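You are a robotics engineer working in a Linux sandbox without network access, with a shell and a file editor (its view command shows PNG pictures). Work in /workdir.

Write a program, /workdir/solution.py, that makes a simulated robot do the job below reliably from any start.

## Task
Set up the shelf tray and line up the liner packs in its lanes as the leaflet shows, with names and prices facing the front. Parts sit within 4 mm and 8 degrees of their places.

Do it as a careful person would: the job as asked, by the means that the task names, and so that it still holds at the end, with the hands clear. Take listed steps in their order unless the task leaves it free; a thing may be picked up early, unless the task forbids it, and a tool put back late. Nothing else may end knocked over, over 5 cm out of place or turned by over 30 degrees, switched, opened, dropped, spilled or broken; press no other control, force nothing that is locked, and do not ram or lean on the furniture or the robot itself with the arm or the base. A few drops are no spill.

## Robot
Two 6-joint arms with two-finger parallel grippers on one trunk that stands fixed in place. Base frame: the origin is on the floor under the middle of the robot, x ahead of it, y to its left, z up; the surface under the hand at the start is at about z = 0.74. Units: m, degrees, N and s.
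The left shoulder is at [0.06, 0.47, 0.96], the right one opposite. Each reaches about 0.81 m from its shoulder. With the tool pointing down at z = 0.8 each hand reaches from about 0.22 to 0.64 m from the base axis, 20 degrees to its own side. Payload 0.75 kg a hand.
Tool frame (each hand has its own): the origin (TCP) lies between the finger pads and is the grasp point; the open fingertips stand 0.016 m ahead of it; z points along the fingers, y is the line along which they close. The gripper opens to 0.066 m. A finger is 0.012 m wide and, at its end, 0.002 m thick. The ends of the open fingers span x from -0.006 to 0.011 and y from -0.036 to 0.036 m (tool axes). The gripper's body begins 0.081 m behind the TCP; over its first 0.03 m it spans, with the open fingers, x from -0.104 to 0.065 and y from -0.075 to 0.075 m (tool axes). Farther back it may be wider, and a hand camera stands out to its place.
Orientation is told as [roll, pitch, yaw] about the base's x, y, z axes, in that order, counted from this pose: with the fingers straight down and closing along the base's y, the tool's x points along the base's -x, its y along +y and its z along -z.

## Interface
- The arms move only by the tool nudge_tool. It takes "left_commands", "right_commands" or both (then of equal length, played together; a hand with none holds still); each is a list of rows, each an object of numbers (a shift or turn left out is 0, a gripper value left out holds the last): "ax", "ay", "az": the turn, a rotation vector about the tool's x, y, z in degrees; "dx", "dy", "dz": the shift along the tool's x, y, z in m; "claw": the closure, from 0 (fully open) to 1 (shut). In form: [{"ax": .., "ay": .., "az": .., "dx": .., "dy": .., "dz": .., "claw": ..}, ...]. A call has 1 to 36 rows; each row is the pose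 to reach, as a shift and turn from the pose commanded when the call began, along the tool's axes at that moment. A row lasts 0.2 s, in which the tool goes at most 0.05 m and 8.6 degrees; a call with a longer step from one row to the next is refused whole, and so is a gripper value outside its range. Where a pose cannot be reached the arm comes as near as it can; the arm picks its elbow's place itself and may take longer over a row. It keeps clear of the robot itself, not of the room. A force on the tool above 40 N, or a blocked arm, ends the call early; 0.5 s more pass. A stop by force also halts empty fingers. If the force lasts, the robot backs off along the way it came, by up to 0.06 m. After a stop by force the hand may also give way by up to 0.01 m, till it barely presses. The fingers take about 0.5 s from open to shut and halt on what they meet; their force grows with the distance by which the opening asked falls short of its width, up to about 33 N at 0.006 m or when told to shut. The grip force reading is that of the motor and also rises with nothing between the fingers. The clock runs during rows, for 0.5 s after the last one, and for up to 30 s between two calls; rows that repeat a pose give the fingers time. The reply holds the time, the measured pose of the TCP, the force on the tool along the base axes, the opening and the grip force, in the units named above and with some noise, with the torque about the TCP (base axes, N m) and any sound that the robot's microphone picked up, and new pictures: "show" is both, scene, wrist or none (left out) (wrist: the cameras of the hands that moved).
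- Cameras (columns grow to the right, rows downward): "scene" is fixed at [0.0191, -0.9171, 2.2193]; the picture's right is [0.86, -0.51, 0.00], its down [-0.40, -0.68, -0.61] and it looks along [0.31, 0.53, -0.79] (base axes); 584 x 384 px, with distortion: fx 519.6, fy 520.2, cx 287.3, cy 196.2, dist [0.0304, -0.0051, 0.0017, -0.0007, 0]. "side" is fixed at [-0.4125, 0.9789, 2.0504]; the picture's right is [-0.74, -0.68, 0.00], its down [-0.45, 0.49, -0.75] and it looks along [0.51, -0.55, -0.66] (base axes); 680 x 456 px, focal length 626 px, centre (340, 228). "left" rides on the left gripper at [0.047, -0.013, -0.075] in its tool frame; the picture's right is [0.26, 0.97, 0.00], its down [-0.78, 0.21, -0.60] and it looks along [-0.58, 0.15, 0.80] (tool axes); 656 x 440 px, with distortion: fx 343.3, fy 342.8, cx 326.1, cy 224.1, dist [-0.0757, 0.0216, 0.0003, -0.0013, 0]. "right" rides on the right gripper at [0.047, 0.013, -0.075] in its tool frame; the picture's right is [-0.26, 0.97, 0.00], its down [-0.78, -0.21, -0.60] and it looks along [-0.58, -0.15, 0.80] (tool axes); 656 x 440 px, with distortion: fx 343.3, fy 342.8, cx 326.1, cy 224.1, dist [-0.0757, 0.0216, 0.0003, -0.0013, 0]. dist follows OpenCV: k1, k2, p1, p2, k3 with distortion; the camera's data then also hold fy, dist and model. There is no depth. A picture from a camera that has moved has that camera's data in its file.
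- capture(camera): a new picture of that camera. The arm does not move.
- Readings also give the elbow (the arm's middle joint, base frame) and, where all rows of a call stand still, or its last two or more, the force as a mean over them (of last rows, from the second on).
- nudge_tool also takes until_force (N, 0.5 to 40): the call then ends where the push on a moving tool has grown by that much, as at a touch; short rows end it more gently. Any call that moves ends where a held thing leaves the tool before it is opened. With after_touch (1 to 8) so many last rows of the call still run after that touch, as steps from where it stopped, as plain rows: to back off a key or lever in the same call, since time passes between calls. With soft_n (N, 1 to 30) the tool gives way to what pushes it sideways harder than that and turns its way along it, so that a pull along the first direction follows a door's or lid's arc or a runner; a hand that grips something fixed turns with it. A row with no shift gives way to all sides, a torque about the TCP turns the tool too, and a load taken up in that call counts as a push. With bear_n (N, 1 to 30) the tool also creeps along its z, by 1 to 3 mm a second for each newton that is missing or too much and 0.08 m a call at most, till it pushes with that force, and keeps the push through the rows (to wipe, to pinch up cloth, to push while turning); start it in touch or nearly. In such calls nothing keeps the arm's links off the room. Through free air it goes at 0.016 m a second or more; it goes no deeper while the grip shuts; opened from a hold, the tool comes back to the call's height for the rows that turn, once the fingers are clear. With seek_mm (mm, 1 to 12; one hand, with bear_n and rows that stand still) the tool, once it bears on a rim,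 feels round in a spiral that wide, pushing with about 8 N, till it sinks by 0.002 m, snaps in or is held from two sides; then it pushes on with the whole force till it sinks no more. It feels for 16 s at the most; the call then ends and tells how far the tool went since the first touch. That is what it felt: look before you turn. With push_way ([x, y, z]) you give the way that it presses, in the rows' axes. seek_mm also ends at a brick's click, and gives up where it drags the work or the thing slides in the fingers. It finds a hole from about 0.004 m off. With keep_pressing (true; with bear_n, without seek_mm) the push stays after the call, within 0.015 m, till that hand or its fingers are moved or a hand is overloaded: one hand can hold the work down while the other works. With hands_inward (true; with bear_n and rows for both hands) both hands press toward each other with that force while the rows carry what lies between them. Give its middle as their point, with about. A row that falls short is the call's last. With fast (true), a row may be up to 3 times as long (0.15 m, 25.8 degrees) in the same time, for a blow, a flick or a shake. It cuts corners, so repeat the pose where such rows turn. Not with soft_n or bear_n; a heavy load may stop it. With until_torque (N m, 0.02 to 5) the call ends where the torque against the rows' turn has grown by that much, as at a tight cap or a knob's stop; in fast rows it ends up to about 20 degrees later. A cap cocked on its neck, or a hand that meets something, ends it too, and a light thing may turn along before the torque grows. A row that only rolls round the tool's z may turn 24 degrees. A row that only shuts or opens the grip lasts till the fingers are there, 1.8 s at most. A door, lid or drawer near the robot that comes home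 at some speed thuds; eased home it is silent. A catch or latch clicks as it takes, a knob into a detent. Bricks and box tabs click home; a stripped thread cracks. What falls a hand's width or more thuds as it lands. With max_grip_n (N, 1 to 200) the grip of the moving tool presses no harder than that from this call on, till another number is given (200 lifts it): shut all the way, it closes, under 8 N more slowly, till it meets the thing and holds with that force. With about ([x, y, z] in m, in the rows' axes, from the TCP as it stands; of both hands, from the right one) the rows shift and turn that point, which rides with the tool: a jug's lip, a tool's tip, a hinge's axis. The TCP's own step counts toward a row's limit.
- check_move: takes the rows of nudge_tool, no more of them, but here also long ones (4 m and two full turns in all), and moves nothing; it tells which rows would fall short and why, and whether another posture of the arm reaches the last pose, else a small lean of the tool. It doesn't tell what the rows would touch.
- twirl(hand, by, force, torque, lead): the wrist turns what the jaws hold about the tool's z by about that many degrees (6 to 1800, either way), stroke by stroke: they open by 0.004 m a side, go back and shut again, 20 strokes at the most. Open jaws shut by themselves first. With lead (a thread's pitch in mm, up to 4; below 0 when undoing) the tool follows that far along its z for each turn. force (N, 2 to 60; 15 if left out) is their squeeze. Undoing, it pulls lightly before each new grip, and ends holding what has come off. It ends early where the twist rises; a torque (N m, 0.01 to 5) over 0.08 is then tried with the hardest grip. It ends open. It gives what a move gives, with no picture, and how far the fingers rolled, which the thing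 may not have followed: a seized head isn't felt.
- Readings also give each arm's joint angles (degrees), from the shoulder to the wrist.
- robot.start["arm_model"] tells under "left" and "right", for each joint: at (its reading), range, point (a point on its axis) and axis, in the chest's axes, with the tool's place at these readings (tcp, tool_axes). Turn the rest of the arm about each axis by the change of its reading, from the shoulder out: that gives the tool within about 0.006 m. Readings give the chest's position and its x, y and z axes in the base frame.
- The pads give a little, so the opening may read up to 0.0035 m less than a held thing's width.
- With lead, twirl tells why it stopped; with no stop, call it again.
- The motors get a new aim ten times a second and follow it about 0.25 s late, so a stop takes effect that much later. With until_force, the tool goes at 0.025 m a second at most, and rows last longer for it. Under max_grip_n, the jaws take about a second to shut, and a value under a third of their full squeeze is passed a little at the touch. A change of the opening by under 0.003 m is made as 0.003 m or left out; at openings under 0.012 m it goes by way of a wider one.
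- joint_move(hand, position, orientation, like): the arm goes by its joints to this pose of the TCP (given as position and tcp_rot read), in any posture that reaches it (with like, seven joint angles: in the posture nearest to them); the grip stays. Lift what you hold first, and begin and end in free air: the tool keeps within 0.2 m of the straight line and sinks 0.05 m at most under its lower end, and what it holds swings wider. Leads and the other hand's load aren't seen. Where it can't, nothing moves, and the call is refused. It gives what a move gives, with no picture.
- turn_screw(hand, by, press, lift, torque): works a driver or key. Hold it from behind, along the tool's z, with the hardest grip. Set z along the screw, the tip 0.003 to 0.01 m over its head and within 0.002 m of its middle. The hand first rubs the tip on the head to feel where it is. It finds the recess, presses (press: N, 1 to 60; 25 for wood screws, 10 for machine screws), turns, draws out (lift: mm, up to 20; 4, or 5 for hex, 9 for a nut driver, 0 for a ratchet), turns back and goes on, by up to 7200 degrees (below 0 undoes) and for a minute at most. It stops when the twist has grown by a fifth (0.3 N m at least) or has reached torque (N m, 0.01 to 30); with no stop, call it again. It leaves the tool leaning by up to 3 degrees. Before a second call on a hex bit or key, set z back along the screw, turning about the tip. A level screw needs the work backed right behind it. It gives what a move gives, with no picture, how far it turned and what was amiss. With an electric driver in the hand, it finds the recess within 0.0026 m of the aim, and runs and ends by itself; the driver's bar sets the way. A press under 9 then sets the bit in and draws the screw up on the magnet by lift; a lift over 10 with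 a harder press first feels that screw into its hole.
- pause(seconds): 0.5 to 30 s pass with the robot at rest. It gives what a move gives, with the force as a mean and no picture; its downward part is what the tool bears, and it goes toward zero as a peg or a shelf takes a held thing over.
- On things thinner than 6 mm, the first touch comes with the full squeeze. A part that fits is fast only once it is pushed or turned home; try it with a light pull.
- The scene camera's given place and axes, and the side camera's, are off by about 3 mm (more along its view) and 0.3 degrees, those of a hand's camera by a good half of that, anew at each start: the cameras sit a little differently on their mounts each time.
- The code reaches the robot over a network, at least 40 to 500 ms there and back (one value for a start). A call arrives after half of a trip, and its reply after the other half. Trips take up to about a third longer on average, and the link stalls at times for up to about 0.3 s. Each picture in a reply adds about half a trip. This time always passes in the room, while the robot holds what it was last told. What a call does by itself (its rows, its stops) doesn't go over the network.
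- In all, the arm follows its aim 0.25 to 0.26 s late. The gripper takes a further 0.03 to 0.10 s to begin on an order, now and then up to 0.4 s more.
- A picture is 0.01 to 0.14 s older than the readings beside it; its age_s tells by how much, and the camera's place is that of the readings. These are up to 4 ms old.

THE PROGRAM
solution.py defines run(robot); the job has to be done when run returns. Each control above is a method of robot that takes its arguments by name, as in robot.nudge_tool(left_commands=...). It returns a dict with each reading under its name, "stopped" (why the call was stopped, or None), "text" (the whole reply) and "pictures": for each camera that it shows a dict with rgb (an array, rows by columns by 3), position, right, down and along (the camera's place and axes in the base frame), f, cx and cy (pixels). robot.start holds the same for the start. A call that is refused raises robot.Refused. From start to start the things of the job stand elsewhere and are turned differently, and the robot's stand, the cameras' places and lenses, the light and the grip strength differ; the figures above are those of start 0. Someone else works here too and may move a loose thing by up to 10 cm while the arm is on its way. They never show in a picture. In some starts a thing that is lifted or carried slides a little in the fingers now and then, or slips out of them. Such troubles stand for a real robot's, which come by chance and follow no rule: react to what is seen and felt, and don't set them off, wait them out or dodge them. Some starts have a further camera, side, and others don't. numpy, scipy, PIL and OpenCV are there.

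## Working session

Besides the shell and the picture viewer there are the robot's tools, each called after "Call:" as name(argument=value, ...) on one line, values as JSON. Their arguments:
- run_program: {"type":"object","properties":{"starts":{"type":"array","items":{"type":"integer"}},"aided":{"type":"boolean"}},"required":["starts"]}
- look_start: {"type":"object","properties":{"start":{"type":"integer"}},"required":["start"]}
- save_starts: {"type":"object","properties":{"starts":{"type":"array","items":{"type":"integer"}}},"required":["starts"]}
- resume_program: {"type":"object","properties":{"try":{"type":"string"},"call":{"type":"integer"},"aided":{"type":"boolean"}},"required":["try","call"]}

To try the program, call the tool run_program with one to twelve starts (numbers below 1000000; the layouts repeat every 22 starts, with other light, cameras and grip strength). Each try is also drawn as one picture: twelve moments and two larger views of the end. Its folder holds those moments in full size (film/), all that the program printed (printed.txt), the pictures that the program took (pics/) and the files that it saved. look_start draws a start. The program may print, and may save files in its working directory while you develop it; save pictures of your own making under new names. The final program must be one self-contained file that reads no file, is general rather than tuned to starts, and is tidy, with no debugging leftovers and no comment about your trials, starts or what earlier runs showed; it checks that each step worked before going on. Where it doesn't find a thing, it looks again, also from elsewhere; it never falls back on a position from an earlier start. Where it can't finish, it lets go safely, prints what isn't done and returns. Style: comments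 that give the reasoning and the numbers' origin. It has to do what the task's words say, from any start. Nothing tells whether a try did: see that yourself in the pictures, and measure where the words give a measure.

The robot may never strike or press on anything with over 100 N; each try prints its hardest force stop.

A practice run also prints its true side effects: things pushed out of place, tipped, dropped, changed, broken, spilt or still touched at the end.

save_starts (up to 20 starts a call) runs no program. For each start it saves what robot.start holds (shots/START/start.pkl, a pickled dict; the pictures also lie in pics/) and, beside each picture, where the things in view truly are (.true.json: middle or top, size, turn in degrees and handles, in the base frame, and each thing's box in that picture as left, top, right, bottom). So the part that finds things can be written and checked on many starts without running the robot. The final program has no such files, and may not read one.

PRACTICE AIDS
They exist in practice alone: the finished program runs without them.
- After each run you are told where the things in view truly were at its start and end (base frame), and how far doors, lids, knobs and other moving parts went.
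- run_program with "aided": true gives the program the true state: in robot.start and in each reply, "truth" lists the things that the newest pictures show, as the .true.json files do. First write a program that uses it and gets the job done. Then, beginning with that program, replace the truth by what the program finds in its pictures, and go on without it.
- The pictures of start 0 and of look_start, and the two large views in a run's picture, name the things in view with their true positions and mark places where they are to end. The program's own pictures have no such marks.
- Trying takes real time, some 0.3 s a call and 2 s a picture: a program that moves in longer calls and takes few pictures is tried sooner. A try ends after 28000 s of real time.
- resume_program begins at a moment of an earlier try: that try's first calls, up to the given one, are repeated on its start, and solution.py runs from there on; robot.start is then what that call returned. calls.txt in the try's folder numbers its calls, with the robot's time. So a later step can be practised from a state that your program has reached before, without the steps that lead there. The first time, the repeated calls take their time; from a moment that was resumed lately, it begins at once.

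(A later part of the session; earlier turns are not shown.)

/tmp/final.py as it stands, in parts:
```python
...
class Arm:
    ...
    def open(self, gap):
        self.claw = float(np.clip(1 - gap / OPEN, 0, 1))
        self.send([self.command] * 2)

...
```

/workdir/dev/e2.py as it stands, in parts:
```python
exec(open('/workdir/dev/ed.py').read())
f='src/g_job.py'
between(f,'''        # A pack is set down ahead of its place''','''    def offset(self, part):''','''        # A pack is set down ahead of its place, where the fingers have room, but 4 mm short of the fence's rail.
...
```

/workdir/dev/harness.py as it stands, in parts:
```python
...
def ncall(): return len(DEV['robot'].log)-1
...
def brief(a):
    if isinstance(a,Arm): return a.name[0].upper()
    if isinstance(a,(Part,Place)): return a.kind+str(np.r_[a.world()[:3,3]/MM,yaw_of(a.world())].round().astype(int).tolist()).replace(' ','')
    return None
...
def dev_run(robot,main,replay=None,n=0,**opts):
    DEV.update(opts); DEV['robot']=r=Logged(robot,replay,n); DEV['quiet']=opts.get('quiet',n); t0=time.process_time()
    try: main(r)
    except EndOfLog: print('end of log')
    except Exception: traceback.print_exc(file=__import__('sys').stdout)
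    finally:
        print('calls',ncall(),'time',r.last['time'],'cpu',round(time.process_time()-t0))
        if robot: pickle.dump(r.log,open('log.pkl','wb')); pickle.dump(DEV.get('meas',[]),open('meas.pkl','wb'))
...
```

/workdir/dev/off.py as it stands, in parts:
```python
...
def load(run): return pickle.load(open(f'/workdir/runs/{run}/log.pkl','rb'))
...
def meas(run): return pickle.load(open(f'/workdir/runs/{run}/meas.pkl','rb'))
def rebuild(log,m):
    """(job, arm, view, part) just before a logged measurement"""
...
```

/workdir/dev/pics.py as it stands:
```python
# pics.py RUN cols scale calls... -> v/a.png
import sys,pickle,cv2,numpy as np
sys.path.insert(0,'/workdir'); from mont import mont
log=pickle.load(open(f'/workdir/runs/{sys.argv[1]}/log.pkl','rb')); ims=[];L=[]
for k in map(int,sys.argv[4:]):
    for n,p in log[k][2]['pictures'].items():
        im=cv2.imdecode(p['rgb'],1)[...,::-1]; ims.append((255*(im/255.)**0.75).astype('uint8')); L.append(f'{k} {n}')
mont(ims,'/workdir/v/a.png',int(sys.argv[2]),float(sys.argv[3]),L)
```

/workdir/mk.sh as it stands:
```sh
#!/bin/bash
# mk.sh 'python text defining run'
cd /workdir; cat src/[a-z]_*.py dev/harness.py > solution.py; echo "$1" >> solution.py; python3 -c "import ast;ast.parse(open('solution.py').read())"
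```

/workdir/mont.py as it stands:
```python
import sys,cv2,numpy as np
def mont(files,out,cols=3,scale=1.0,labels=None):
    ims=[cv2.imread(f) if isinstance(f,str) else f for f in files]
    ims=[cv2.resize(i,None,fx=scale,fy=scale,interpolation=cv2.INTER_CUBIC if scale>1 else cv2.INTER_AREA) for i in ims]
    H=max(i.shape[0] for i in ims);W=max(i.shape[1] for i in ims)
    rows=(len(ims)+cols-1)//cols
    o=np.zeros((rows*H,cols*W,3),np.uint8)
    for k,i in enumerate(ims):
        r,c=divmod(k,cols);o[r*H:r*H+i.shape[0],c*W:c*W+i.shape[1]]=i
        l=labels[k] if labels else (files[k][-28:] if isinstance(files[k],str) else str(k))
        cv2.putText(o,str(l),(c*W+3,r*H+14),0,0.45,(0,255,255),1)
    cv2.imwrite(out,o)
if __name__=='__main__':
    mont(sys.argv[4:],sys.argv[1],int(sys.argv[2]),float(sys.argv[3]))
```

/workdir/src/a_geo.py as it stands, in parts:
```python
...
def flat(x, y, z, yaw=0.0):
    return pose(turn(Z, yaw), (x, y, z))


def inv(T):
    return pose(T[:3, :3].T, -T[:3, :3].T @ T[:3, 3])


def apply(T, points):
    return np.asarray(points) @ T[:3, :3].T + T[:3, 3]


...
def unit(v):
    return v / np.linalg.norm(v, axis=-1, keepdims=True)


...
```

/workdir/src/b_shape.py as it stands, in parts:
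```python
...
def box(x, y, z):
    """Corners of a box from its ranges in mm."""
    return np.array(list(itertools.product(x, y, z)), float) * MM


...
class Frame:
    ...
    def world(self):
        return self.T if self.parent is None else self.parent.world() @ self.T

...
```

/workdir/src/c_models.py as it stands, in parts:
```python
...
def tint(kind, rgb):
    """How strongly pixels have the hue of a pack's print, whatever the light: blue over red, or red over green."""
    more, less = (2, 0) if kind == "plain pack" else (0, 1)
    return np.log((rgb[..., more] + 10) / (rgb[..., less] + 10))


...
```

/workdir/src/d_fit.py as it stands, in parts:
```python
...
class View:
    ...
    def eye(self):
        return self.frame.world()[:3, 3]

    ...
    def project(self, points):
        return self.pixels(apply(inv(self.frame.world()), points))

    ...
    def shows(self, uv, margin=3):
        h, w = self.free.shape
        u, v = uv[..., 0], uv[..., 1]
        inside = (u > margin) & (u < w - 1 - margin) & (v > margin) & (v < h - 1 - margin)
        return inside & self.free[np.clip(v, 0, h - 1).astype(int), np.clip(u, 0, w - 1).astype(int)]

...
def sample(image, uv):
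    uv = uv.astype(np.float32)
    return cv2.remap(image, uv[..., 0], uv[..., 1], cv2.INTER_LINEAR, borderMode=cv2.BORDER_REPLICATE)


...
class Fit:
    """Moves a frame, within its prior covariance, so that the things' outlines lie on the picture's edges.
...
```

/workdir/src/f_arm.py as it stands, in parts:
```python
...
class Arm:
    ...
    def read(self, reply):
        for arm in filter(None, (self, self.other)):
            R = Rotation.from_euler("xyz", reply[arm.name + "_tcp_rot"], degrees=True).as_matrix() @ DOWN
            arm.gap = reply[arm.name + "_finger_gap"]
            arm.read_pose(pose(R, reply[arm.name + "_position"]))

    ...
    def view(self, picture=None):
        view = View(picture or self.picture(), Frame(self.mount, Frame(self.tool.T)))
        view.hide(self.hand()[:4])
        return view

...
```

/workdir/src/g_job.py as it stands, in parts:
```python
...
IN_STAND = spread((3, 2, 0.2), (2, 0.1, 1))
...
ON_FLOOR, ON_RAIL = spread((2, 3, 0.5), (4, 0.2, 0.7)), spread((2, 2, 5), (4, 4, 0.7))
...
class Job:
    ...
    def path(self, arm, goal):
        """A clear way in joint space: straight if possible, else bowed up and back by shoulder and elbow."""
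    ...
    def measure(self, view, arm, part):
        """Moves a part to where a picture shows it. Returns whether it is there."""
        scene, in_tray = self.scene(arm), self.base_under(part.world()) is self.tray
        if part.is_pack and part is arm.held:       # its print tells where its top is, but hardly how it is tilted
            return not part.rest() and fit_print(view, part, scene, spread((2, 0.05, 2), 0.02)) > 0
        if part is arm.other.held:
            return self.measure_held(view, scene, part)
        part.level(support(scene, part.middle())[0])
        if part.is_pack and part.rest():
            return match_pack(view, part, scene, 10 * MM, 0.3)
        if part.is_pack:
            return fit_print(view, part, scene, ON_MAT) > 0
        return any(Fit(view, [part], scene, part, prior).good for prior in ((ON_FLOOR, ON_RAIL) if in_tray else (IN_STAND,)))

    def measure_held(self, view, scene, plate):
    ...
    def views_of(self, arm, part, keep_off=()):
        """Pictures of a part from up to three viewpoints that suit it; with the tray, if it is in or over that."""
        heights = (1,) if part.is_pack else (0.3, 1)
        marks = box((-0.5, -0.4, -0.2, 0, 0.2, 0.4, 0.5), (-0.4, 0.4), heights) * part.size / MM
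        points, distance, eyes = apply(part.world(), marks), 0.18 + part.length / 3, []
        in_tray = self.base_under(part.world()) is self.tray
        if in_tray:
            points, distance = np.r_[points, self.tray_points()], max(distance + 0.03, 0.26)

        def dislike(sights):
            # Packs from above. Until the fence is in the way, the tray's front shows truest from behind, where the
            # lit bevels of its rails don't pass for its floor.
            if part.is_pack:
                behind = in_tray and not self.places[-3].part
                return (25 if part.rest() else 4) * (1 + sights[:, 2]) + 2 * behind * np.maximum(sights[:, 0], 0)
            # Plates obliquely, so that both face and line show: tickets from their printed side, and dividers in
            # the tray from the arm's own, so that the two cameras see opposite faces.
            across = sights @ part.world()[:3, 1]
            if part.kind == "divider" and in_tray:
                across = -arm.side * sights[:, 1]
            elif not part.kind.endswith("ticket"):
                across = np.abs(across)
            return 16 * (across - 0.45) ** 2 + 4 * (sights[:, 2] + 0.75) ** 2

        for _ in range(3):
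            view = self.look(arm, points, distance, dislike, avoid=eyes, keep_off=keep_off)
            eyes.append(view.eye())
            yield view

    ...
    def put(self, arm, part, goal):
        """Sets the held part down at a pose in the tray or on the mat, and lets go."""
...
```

```bash
cd /workdir && sed -n 125,162p src/e_find.py; sed -n 198,220p src/e_find.py; sed -n 108,150p src/c_models.py; sed -n 1,30p src/b_shape.py; awk -F'[][]' '$2<=100' runs/055_start138/say.txt | cut -c1-160
```

```text
        free = view.shows(uv) & (cast(others, view.eye(), rays)[1] < 0).reshape(uv.shape[:2])
        for match, T in sweep(edges(sample(view.rgb, uv), pitch) * free[..., None], template, grid, yaws, least, 0.8):
            if all(np.linalg.norm(T[:2, 3] - other.middle()[:2]) > 45 * MM for other in others if other.is_pack):
                # A bare end fits part of any face, so a face counts the more, the more there is on it.
                found.append((match * template.std() ** 0.5, pack.resting(shift(z=z - MAT_TOP) @ T, rest)))
                break
    if found:
        pack.put(max(found, key=lambda f: f[0])[1], pack.parent)
    return bool(found)


def shows_price(view, ticket):
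    """Whether a ticket's -y face is in view and has a price on it: dark between blank margins of the right hue."""
    T = ticket.world()
    price, margins = (sample(view.rgb, view.project(apply(T, box(x, (-1.5,), range(14, 21))))[None]).mean((0, 1))
                      for x in (range(-10, 11), (-23, -22, -21, 21, 22, 23)))
    return (unit(apply(inv(T), view.eye()))[1] < -0.15 and price[1] < 0.75 * margins[1]
            and (tint("rose pack", margins) > 0.3) == (ticket.kind == "rose ticket"))


def likeness(view, scene):
    """For each colour of the plates, a picture that is high where pixels differ from the mat in that direction."""
    logs = np.log(view.rgb + 10)
    on_mat = view.colours(scene, 8) == COLOUR_NAMES.index("mat")
    red, green, blue = np.moveaxis(logs - np.median(logs[4::8, 4::8][on_mat | (on_mat.sum() < 20)], 0), 2, 0)
    coloured = 1.5 * np.maximum(np.hypot(red - green, blue - green) - 0.12, 0)
    # Wood is yellower than the mat by 0.3 and redder by 0.2, which mustn't count.
    return {"teal": np.maximum(green - red, 0), "yellow": np.maximum(green - blue, 0.3),
            "rose": np.maximum(red - green, 0.2), "black": np.maximum(-green - coloured, 0), "plain": green - coloured}


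def face_is(view, plate, like):
    """Whether a plate's face has its colour all over. Seen edge on, a black one mirrors the mat and doesn't pass."""
    uv = view.project(apply(plate.world(), box(np.linspace(-0.45, 0.45, 10) * plate.length / MM, (0,),
                                               np.array([0.5, 0.7, 0.9]) * plate.height / MM)))
    return np.mean((sample(like, uv[None])[0] > 0.35) | ~view.shows(uv)) > 0.8


    return plate if fit.good and fit.covariance[0, 0] < (2 * MM) ** 2 and clearance([plate], known) > 2 * MM else None
    "plain pack": ((205, 220, 235), (125, 170, 215), (25, 75, 150)),
    "rose pack": ((230, 100, 150), (232, 175, 205), (125, 25, 65)),
}


def pack_face(kind, rest, x, y):
    """The colours of the face that is up in one of the RESTS, at places (mm) from its middle."""
    film, light, dark = np.array(PRINTS[kind], float)
    rgb, label, ink = np.ones(x.shape + (3,)) * film, COLOURS["white"], (0, 0, 0)
    if rest < 2:        # top and front have the same print: the name, a line of text and two waves
        y = y * (1, 51 / 59)[rest]
        rgb[y < -13.3 - 1.8 * np.cos((x + 7.2) * 2 * np.pi / 23.7)] = light
        rgb[y < -18.4 + 1.8 * np.cos((x + 2.5) * 2 * np.pi / 23.7)] = dark
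        patches = [(18.4, 8.8, 2.5, dark, 0.47), (25.1, -0.8, 1.9, dark, 0.4)]
    elif rest == 2:     # the back: a label with a bar code, small print and a heading
        patches = [(21.5, 13.5, 12.5, label, 1), (17, 12.3, 7.8, ink, 0.5),
                   (29, -8.5, 6.5, dark, 0.15), (27.5, -22.5, 2.3, dark, 0.45)]
    elif rest == 3:     # the underside: a label with two lines
        patches = [(26, 0, 13, label, 1), (22, 4.5, 1.8, ink, 0.3), (13.7, -6.3, 1.8, ink, 0.2)]
    else:               # an end: the seam
        patches = [(6, 0, 26, light, 0.6)]
    for half_width, middle, half_height, colour, cover in patches:
        inside = (np.abs(x) < half_width) & (np.abs(y - middle) < half_height)
        rgb[inside] += cover * (colour - rgb[inside])
    return rgb


def pack_print(kind, blur, pitch):
    """Points on a pack's domed top and their colours."""
    x, y = np.meshgrid(np.arange(-36, 36.1, 0.5), np.arange(-28, 28.1, 0.5))
    rgb, n = cv2.GaussianBlur(pack_face(kind, 0, x, y), (0, 0), 2 * blur), round(2 * pitch)
    x, y, rgb = (a[12:97:n, 12:133:n] for a in (x, y, rgb))     # 6 mm clear of the rounded edges
    off_centre = 1.0 if kind == "plain pack" else 1.7
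    return np.dstack([x + off_centre, y, 63 - 3.0 * (x / 36) ** 2 - 3.7 * (y / 25) ** 2]) * MM, rgb


def tint(kind, rgb):
    """How strongly pixels have the hue of a pack's print, whatever the light: blue over red, or red over green."""
    more, less = (2, 0) if kind == "plain pack" else (0, 1)
    return np.log((rgb[..., more] + 10) / (rgb[..., less] + 10))


# ---------------------------------------------------------------- the hand (mm, tool axes)


# ---------------------------------------------------------------- shapes

# Colours as the hands' cameras show them. Only ratios are used, so light and colour cast drop out.
COLOURS = {
    "white": (185, 195, 205), "shade": (115, 122, 132), "rail": (68, 75, 85), "mat": (105, 115, 130),
    "rim": (105, 85, 55), "table": (150, 132, 100), "leaflet": (160, 160, 150), "robot": (28, 28, 30),
    "teal": (32, 70, 78), "yellow": (90, 78, 30), "rose": (120, 58, 82), "black": (33, 37, 45),
    "plain": (142, 146, 152), "film": (150, 150, 150),
}
COLOUR_NAMES = list(COLOURS)
LOG_COLOURS = np.log(np.array(list(COLOURS.values()), float) + 10)


def contrast(own, behind):
    """The change of log colour across an outline; zero where it doesn't show reliably."""
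    change = LOG_COLOURS[COLOUR_NAMES.index(behind)] - LOG_COLOURS[COLOUR_NAMES.index(own)]
    if own in ("rim", "shade", "film"):                         # side faces and packs: their look varies
        return 0 * change
    if behind == "film" and own not in ("teal", "yellow", "black") or {own, behind} == {"white", "plain"}:
        return 0 * change
    if own in ("rail", "mat"):                                  # lit bevels are as grey as the mat
        return change * (behind in {"rail": ["white"], "mat": ["rim", "table"]}[own])
    if {own, behind} & {"teal", "yellow", "rose"}:              # glossy: light or dark by the angle, but of one hue
        change = change - change.mean()
    return change * (np.linalg.norm(change) > 0.3)


CONTRAST = np.array([[contrast(own, behind) for behind in COLOURS] for own in COLOURS])
[3] tray at [543.8  54.7] 0.15667761486474194
[21] calibrated left [ 0.7 -0.1 -0.3 -1.4 -0.2 -1.6] [-11.8   3.4   0.8] mount [-1.   0.3 -0.7  0.1  0.   0. ]
[40] calibrated right [-1.1 -0.2 -0.1  4.4 -0.   2.4] [-4.  -1.4 -0.8] mount [ 1.8 -0.2  2.4 -0.   0.1 -0. ]
[57]     fit rose ticket BAD 0.00 n=0 moved [0. 0. 0. 0. 0. 0.] sd [5.2 5.1 0.2 1.  0.1 6.6]
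[57]     fit rose ticket BAD 0.00 n=0 moved [0. 0. 0. 0. 0. 0.] sd [6.9 5.5 0.2 1.  0.1 6.3]
[57]     fit rose ticket BAD 0.00 n=0 moved [0. 0. 0. 0. 0. 0.] sd [15.4  5.7  0.2  1.   0.1  4.9]
[57]     fit plain ticket BAD 0.00 n=0 moved [0. 0. 0. 0. 0. 0.] sd [11.8  6.2  0.2  1.   0.1 10.4]
[57]     fit plain ticket BAD 0.00 n=0 moved [0. 0. 0. 0. 0. 0.] sd [11.5  6.7  0.2  1.   0.1 10.3]
[57]     fit plain ticket BAD 0.00 n=0 moved [0. 0. 0. 0. 0. 0.] sd [11.8  4.2  0.2  1.   0.1 10.4]
[59]     fit rose ticket BAD 0.55 n=12 moved [ 0.1  2.   0.  -0.   0.   0.3] sd [3.  0.7 0.2 1.  0.1 1. ]
[59]     fit plain ticket BAD 0.00 n=0 moved [ 0.8 -2.9 -0.   0.   0.  -1.7] sd [4.  1.  0.2 1.  0.1 3.3]
[59]     fit plain ticket BAD 0.67 n=14 moved [-1.8  9.3  0.  -0.2 -0.   2.5] sd [1.7 0.7 0.2 1.  0.1 1.1]
[59]     fit plain ticket BAD 0.00 n=0 moved [-7.5  3.4  0.   0.  -0.  -1.8] sd [10.9  5.1  0.2  1.   0.1 10. ]
[69] survey -> 15 missing []
[87] tray off goal by [ 3.4  0.1  0.3 -0.  -0.  -0.3]
[87] grasp R back plate[583,-259,748,0] tip [-28.8   0.   46. ] tilt 0 lean 0 cam 0.0
[97]  put at [-122.     0.     5.5] tip [-29.6  -0.   46. ] tilt -0 lean -0 cam 0.0
```

```bash
cd /workdir && cat > dev/t137.py <<'E'
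exec(open('/workdir/dev/off.py').read())
os.chdir('/tmp')
sp=shows_price; crops=[];L=[]
def face(view,t):
    g=box(np.arange(-36,36,.25),(-1.5,),np.arange(44,-6,-.25)).reshape(288,200,3).transpose(1,0,2)
    return np.clip(sample(view.rgb,view.project(apply(t.world(),g))),0,255).astype('uint8')
def shows_price(view,t):
    T=t.world(); r=sp(view,t)
    price, margins = (sample(view.rgb, view.project(apply(T, box(x, (-1.5,), range(14, 21))))[None]).mean((0, 1))
                      for x in (range(-10, 11), (-23, -22, -21, 21, 22, 23)))
    print(ncall(),brief(t),r,'dir %.2f ratio %.2f'%(unit(apply(inv(T), view.eye()))[1],price[1]/margins[1]))
    crops.append(face(view,t)); L.append(f'{ncall()} {t.kind[:5]} {r}'); 
    if t.kind.startswith('plain'): cv2.imwrite('/tmp/full.png',view.rgb[...,::-1])
    return r
def stop(*a): raise EndOfLog
Job.pull_tray=stop
dev_run(None,main,replay='055_start138',n=10**6,quiet=10**6)
from mont import mont
mont(crops,'/workdir/v/a.png',4,1,L)
E
python3 dev/t137.py | tail; python3 - <<'E'
import sys; sys.argv=['','055_start138','2','1','59','820']
exec(open('/workdir/dev/pics.py').read().replace('v/a.png','v/b.png'))
E
```

```text
59 rose ticket[412,-147,748,90] False dir -0.18 ratio 0.91
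59 rose ticket[412,-147,748,90] False dir -0.18 ratio 0.91
59 plain ticket[412,-263,748,90] True dir -0.20 ratio 0.74
69 rose ticket[411,-146,748,-90] True dir -0.28 ratio 0.57
end of log
calls 69 time 203.0 cpu 28[ WARN:0@16.473] global loadsave.cpp:1063 imwrite_ Unsupported depth image for selected encoder is fallbacked to CV_8U.
```

View /workdir/v/a.png

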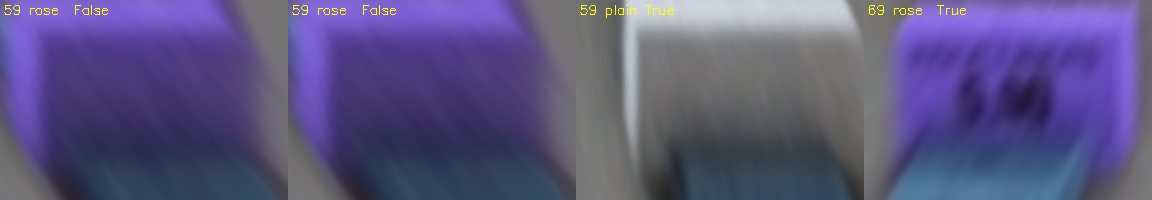

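View /tmp/full.png

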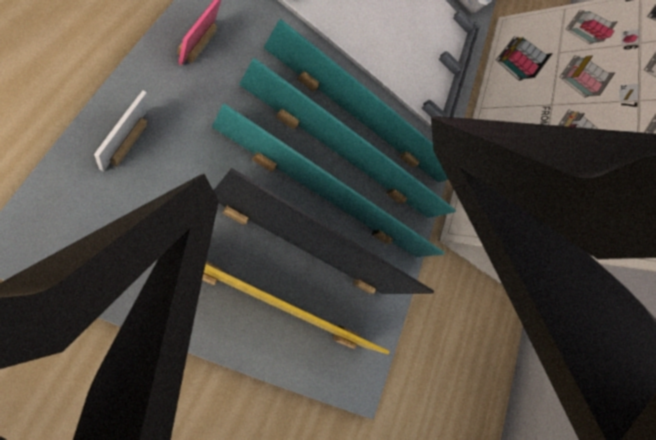

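```bash
cd /workdir && cat > dev/t138.py <<'E'
exec(open('/workdir/dev/off.py').read())
out=[]
for run in sorted(glob.glob('/workdir/runs/048_*')+glob.glob('/workdir/runs/055_*')+glob.glob('/workdir/runs/053_*'))[int(sys.argv[1])::2]:
    run=os.path.basename(run); log=load(run); M=meas(run); seen=set()
    for m in M:
        if m['call'] in seen or not m['before']['parts']: continue
        own=m['part'] is not None and m['before']['parts'][m['part']][0].endswith('ticket')
        if not own and m['part'] is None: continue
        seen.add(m['call'])
        job,arm,view,part=rebuild(log,m)
        for t in job.parts:
            if not t.kind.endswith('ticket') or t.parent in [a.tool for a in job.arms]: continue
            if run=='055_start138' and t.kind[0]=='p': continue
            pts=apply(t.world(),box((-28,28),(0,),(14,36)))
            if not view.shows(view.project(pts)).all(): continue
            if t is part: ok=m['ok']; t.put(m['T'],t.parent)
            else: ok=job.measure(view,arm,t)
            if not ok: continue
            T=t.world(); d=apply(inv(T),view.eye()); front=d[1]<0
            if not front: T=T@flat(0,0,0,180)
            g=box(np.arange(-36,36.1,.5),(-1.5,),np.arange(44,-6.1,-.5)).reshape(145,101,3).transpose(1,0,2)
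            out.append(dict(run=run,call=m['call'],kind=t.kind,front=front,own=t is part,tray=t.parent is job.tray,dir=-abs(unit(d)[1]),dist=np.linalg.norm(d),
                 face=sample(view.rgb,view.project(apply(T,g))).astype(np.float16)))
    print(run,len(out),flush=True)
pickle.dump(out,open(f'/tmp/tick{sys.argv[1]}.pkl','wb'))
E
(python3 dev/t138.py 0 | tail -1 &  python3 dev/t138.py 1 | tail -1; wait)
```

```text
055_start142 846
055_start141 797
```

```bash
cd /workdir && cat > dev/t139.py <<'E'
import pickle,numpy as np,cv2,sys
sys.path.insert(0,'/workdir'); from mont import mont
D=pickle.load(open('/tmp/tick0.pkl','rb'))+pickle.load(open('/tmp/tick1.pkl','rb'))
xs=np.arange(-36,36.1,.5); zs=np.arange(44,-6.1,-.5)
def patch(d,x,z): return d['face'][np.ix_((zs>=z[0])&(zs<=z[1]),(xs>=x[0])&(xs<=x[1]))][...,1].astype(float).mean()
def old(d): return patch(d,(-10,10),(14,20))/((patch(d,(-23,-21),(14,20))+patch(d,(21,23),(14,20)))/2)
def new(d,z=(16,23)): return patch(d,(-10,10),z)/min(patch(d,(-22,-19),z),patch(d,(19,22),z))
if __name__=='__main__':
  for kind in('plain','rose'):
    for tray in (False,True):
      for front in (True,False):
        for lo,hi in((-.2,-.12),(-.3,-.2),(-1,-.3)):
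            S=[d for d in D if d['kind'].startswith(kind) and d['tray']==tray and d['front']==front and lo<d['dir']<=hi]
            if S: print(kind,'tray' if tray else 'mat ','front' if front else 'back ',(lo,hi),len(S),'own',sum(d['own'] for d in S),'old',np.percentile([old(d) for d in S],[0,5,50,95,100]).round(2),'new',np.percentile([new(d) for d in S],[0,5,50,95,100]).round(2))
  S=[d for d in D if d['own']]; rng=np.random.default_rng(0); S=[S[i] for i in rng.choice(len(S),24,False)]
  mont([cv2.resize(np.clip(d['face'].astype(float)*1.2,0,255).astype('uint8')[...,::-1],None,fx=1.4,fy=1.4) for d in S],'/workdir/v/a.png',6,1,[f"{d['dir']:.2f} {new(d):.2f} {'F' if d['front'] else 'B'}" for d in S])
E
python3 dev/t139.py
```

```text
plain mat  front (-0.2, -0.12) 13 own 0 old [0.71 0.71 0.76 0.82 0.85] new [0.73 0.73 0.78 0.92 0.92]
plain mat  front (-0.3, -0.2) 12 own 0 old [0.58 0.59 0.64 0.69 0.73] new [0.59 0.61 0.64 0.75 0.8 ]
plain mat  front (-1, -0.3) 29 own 28 old [0.48 0.49 0.51 0.55 0.61] new [0.47 0.49 0.52 0.56 0.6 ]
plain mat  back  (-0.2, -0.12) 9 own 0 old [0.99 1.   1.01 1.07 1.08] new [1.04 1.05 1.1  1.2  1.21]
plain mat  back  (-0.3, -0.2) 5 own 0 old [0.89 0.89 0.97 1.   1.  ] new [0.99 0.99 1.05 1.07 1.08]
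plain mat  back  (-1, -0.3) 16 own 0 old [0.95 0.96 0.97 0.99 0.99] new [0.98 0.98 1.   1.02 1.02]
plain tray front (-0.2, -0.12) 21 own 4 old [0.58 0.65 0.75 0.88 1.  ] new [0.6  0.71 0.83 1.11 1.23]
plain tray front (-0.3, -0.2) 129 own 74 old [0.53 0.56 0.61 0.72 0.78] new [0.5  0.56 0.64 0.75 0.82]
plain tray front (-1, -0.3) 46 own 38 old [0.52 0.53 0.59 0.66 0.69] new [0.5  0.51 0.57 0.69 0.73]
plain tray back  (-0.2, -0.12) 19 own 0 old [0.96 0.96 0.99 1.03 1.04] new [0.97 0.98 1.01 1.05 1.06]
plain tray back  (-0.3, -0.2) 31 own 0 old [0.96 0.97 0.99 1.03 1.04] new [0.97 0.98 1.02 1.06 1.07]
plain tray back  (-1, -0.3) 46 own 0 old [0.94 0.96 0.99 1.02 1.03] new [0.96 0.97 1.01 1.05 1.12]
rose mat  front (-0.2, -0.12) 106 own 0 old [0.63 0.66 0.71 0.77 0.82] new [0.69 0.75 0.86 0.95 1.12]
rose mat  front (-0.3, -0.2) 88 own 0 old [0.55 0.6  0.65 0.71 1.2 ] new [0.61 0.65 0.76 0.86 1.19]
rose mat  front (-1, -0.3) 89 own 28 old [0.52 0.56 0.61 0.68 0.71] new [0.58 0.6  0.66 0.75 0.78]
rose mat  back  (-0.2, -0.12) 42 own 0 old [0.86 0.89 0.96 1.02 1.04] new [0.97 1.02 1.11 1.25 1.29]
rose mat  back  (-0.3, -0.2) 90 own 0 old [0.69 0.73 0.92 0.99 1.1 ] new [0.84 0.87 1.04 1.11 1.14]
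rose mat  back  (-1, -0.3) 91 own 0 old [0.86 0.89 0.93 0.96 0.97] new [0.95 0.97 1.02 1.06 1.08]
rose tray front (-0.2, -0.12) 25 own 12 old [0.62 0.68 0.85 0.98 1.01] new [0.6  0.76 0.84 1.1  1.16]
rose tray front (-0.3, -0.2) 84 own 41 old [0.59 0.63 0.72 0.9  1.  ] new [0.62 0.63 0.76 0.94 1.08]
rose tray front (-1, -0.3) 11 own 3 old [0.62 0.62 0.66 0.68 0.69] new [0.62 0.63 0.65 0.69 0.72]
rose tray back  (-0.2, -0.12) 5 own 0 old [0.96 0.96 0.97 1.   1.  ] new [1.01 1.01 1.03 1.12 1.14]
rose tray back  (-0.3, -0.2) 45 own 0 old [0.91 0.94 0.98 1.02 1.07] new [0.97 0.98 1.04 1.1  1.17]
rose tray back  (-1, -0.3) 31 own 0 old [0.93 0.94 0.99 1.01 1.02] new [0.99 1.01 1.05 1.11 1.13]
```

View /workdir/v/a.png

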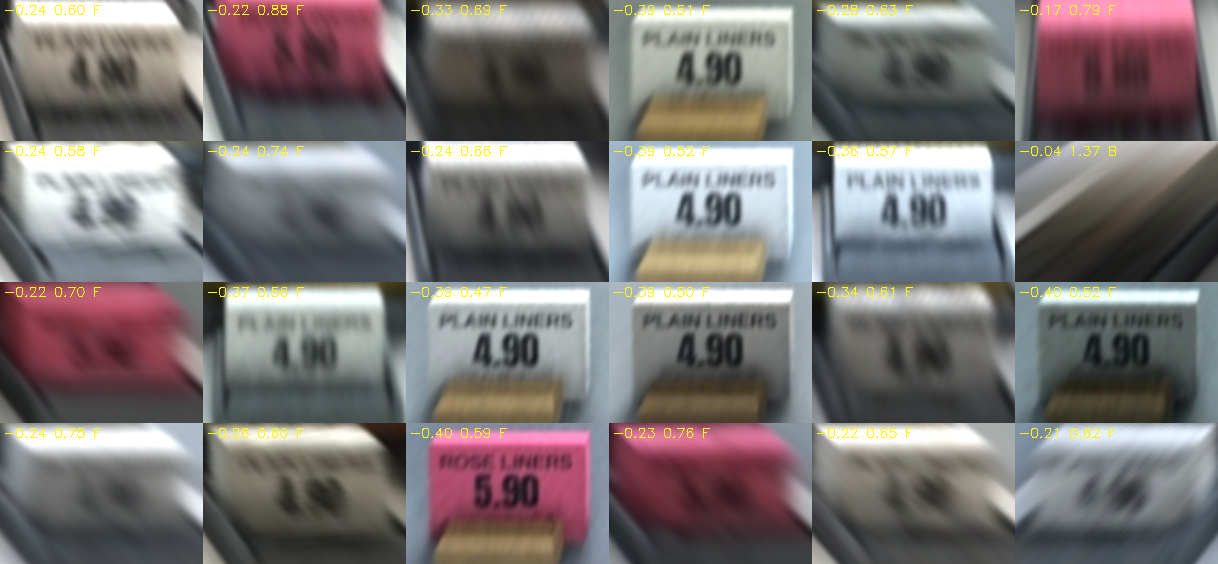

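```bash
cd /workdir && cat > dev/t140.py <<'E'
exec(open('/workdir/dev/t139.py').read().split("if __name__")[0])
import itertools
def P(d,x,z,c): return d['face'][np.ix_((zs>=z[0])&(zs<=z[1]),(xs>=x[0])&(xs<=x[1]))].astype(float).mean((0,1))@c
S=[d for d in D if not d['tray'] and d['dir']<-.15]
F=np.array([d['front'] for d in S]); dr=np.array([d['dir'] for d in S]); own=np.array([d['own'] for d in S])
for c,z,m in itertools.product(([0,1,0],[1,1,1]),((16,23),(18,24),(19,25)),((19,22),(17,20),(16,18))):
    v=np.array([P(d,(-10,10),z,c)/min(P(d,(-m[1],-m[0]),z,c),P(d,m,z,c)) for d in S])
    print(c,z,m,'back',np.sort(v[~F])[[0,1,2,10]].round(2),'own max',v[own&F].max().round(2),'front<-.2 pct',np.percentile(v[F&(dr<-.2)],[50,80,95]).round(2),'front>-.2',np.percentile(v[F&(dr>-.2)],[20,50,80]).round(2))
E
python3 dev/t140.py
```

```text
[0, 1, 0] (16, 23) (19, 22) back [0.84 0.86 0.87 0.95] own max 0.68 front<-.2 pct [0.68 0.77 0.84] front>-.2 [0.79 0.86 0.9 ]
[0, 1, 0] (16, 23) (17, 20) back [0.88 0.9  0.9  0.97] own max 0.69 front<-.2 pct [0.68 0.76 0.84] front>-.2 [0.79 0.85 0.9 ]
[0, 1, 0] (16, 23) (16, 18) back [0.9  0.91 0.91 0.97] own max 0.69 front<-.2 pct [0.67 0.76 0.84] front>-.2 [0.78 0.84 0.9 ]
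[0, 1, 0] (18, 24) (19, 22) back [0.85 0.88 0.88 0.96] own max 0.69 front<-.2 pct [0.69 0.77 0.84] front>-.2 [0.79 0.84 0.89]
[0, 1, 0] (18, 24) (17, 20) back [0.88 0.91 0.91 0.97] own max 0.7 front<-.2 pct [0.69 0.77 0.84] front>-.2 [0.79 0.84 0.89]
[0, 1, 0] (18, 24) (16, 18) back [0.9  0.93 0.93 0.98] own max 0.7 front<-.2 pct [0.68 0.77 0.84] front>-.2 [0.79 0.83 0.89]
[0, 1, 0] (19, 25) (19, 22) back [0.86 0.89 0.89 0.97] own max 0.71 front<-.2 pct [0.71 0.79 0.85] front>-.2 [0.8  0.84 0.89]
[0, 1, 0] (19, 25) (17, 20) back [0.89 0.92 0.93 0.98] own max 0.71 front<-.2 pct [0.7  0.78 0.85] front>-.2 [0.8  0.85 0.89]
[0, 1, 0] (19, 25) (16, 18) back [0.91 0.94 0.96 0.98] own max 0.71 front<-.2 pct [0.7  0.78 0.86] front>-.2 [0.8  0.85 0.9 ]
[1, 1, 1] (16, 23) (19, 22) back [0.91 0.92 0.92 0.96] own max 0.61 front<-.2 pct [0.64 0.74 0.8 ] front>-.2 [0.77 0.82 0.87]
[1, 1, 1] (16, 23) (17, 20) back [0.92 0.92 0.92 0.97] own max 0.62 front<-.2 pct [0.64 0.73 0.8 ] front>-.2 [0.77 0.81 0.87]
[1, 1, 1] (16, 23) (16, 18) back [0.91 0.93 0.93 0.97] own max 0.62 front<-.2 pct [0.64 0.73 0.8 ] front>-.2 [0.76 0.81 0.86]
[1, 1, 1] (18, 24) (19, 22) back [0.94 0.94 0.94 0.97] own max 0.62 front<-.2 pct [0.65 0.74 0.8 ] front>-.2 [0.77 0.81 0.86]
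[1, 1, 1] (18, 24) (17, 20) back [0.92 0.94 0.95 0.98] own max 0.63 front<-.2 pct [0.65 0.74 0.81] front>-.2 [0.76 0.81 0.86]
[1, 1, 1] (18, 24) (16, 18) back [0.92 0.94 0.96 0.98] own max 0.62 front<-.2 pct [0.65 0.74 0.81] front>-.2 [0.76 0.82 0.87]
[1, 1, 1] (19, 25) (19, 22) back [0.94 0.95 0.96 0.98] own max 0.65 front<-.2 pct [0.67 0.76 0.82] front>-.2 [0.78 0.82 0.86]
[1, 1, 1] (19, 25) (17, 20) back [0.93 0.96 0.97 0.98] own max 0.65 front<-.2 pct [0.67 0.76 0.82] front>-.2 [0.77 0.82 0.87]
[1, 1, 1] (19, 25) (16, 18) back [0.94 0.96 0.96 0.98] own max 0.64 front<-.2 pct [0.67 0.76 0.83] front>-.2 [0.78 0.83 0.88]
```

```bash
cd /workdir && python3 - <<'E'
f='src/e_find.py'
s=open(f).read()
i=s.index('def shows_price'); j=s.index('def likeness')
s=s[:i]+'''def shows_price(view, ticket):
    """Whether a ticket's -y face is in view and has a price on it: dark between blank margins of the right hue."""
    T = ticket.world()
    price, *margins = (sample(view.rgb, view.project(apply(T, box(x, (-1.5,), range(18, 25))))[None]).mean((0, 1))
                       for x in (range(-10, 11), range(-22, -18), range(19, 23)))
    # The digits take the middle down to about 0.6 of the darker margin; on the blank back it stays over 0.9.
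    return (unit(apply(inv(T), view.eye()))[1] < -0.15 and price.sum() < 0.8 * np.sum(margins, 1).min()
            and (tint("rose pack", np.mean(margins, 0)) > 0.3) == (ticket.kind == "rose ticket"))


'''+s[j:]
open(f,'w').write(s)
f='src/g_job.py'
s=open(f).read()
a='''        return any(Fit(view, [part], scene, part, prior).good for prior in ((ON_FLOOR, ON_RAIL) if in_tray else (IN_STAND,)))
'''
b='''        if in_tray:
            return any(Fit(view, [part], scene, part, prior).good for prior in (ON_FLOOR, ON_RAIL))
        # Both faces of a ticket have the same outline, so the close look before the grip has to show the price.
        return Fit(view, [part], scene, part, IN_STAND).good and (not part.kind.endswith("ticket") or shows_price(view, part))
'''
assert s.count(a)==1
s=s.replace(a,b)
open(f,'w').write(s)
E
awk 'length > 125' src/*.py
sed -i "s/^Job.pull_tray=stop/Job.pull_tray=stop; /" dev/t137.py; python3 dev/t137.py 2>&1 | tail -8
```

```text
        return Fit(view, [part], scene, part, IN_STAND).good and (not part.kind.endswith("ticket") or shows_price(view, part))
59 rose ticket[412,-147,748,90] False dir -0.18 ratio 0.91
59 plain ticket[412,-263,748,90] False dir -0.20 ratio 0.74
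59 plain ticket[412,-258,748,90] False dir -0.20 ratio 0.92
59 plain ticket[412,-258,748,90] False dir -0.20 ratio 0.92
69 rose ticket[411,-146,748,-90] True dir -0.28 ratio 0.57
69 plain ticket[412,-256,748,-90] True dir -0.31 ratio 0.56
end of log
calls 69 time 203.0 cpu 32
```

```bash
cd /workdir && python3 - <<'E'
f='src/g_job.py'
s=open(f).read()
a='''        return Fit(view, [part], scene, part, IN_STAND).good and (not part.kind.endswith("ticket") or shows_price(view, part))
'''
b='''        ticket = part.kind.endswith("ticket")
        return Fit(view, [part], scene, part, IN_STAND).good and (not ticket or shows_price(view, part))
'''
assert s.count(a)==1
open(f,'w').write(s.replace(a,b))
E
awk 'length > 125' src/*.py; rm -rf old/src_056; cp -r src old/src_056; ./mk.sh 'def run(robot): dev_run(robot,main,bad=1,file=1)'; awk -F'[][]' '$2>=160 && $2<=215' runs/055_start136/say.txt | cut -c1-150 | head -20; python3 dev/t118.py 055 2>&1 | tail -16
```

```text
[162]   released back plate[570,48,754,90] true-est [-6.4  1.3  0.5] yaw 90.0 tilt 0
[162] DONE back plate [-0.4 -0.4  0.7  0.3  0.1  0.1]  t 488.9
[162] grasp R divider[593,-111,748,0] tip [-36.8   0.   22. ] tilt 30 lean -0 cam 0.5
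[172] !! stopped: stopped in row 9 (right hand): the held thing left the tool; the commanded pose is now the measured one
[172] FORGET divider[594,-111,834,0] held
[177] survey -> 15 missing []
[177] grasp R divider[594,-161,748,1] tip [-36.8   0.   22. ] tilt 30 lean -0 cam 0.5
[187]  put at [8.  0.  5.5] tip [-36.2   0.   22.3] tilt 30 lean -0 cam 0.5
[207]   released divider[441,48,754,0] true-est [-5.   1.4  0.5] yaw -90.0 tilt 4
[207] grasp L divider[441,48,754,0] tip [ 0.  0. 22.] tilt 12 lean -0 cam 0.2
12
mean [[ 95.48  36.98 -21.77 -80.44  95.35  37.27 -21.98 -80.65]
 [ 43.03  43.28  43.36  44.03 -44.81 -44.64 -44.3  -44.13]]
sd [[0.86 0.94 1.   0.85 0.87 0.62 1.02 0.92]
 [0.71 0.98 1.1  1.16 1.14 0.81 1.09 1.11]]
old [2.41 2.42 2.69 2.74 3.5  3.5  3.72 3.72] 0
sym [2.28 2.41 2.48 2.53 3.16 3.16 3.41 3.41] 0
drawn [2.25 2.27 2.42 2.77 2.84 3.04 3.11 3.11] 0
outline [2.41 2.61 2.61 2.91 3.01 3.14 3.41 3.64] 0
```

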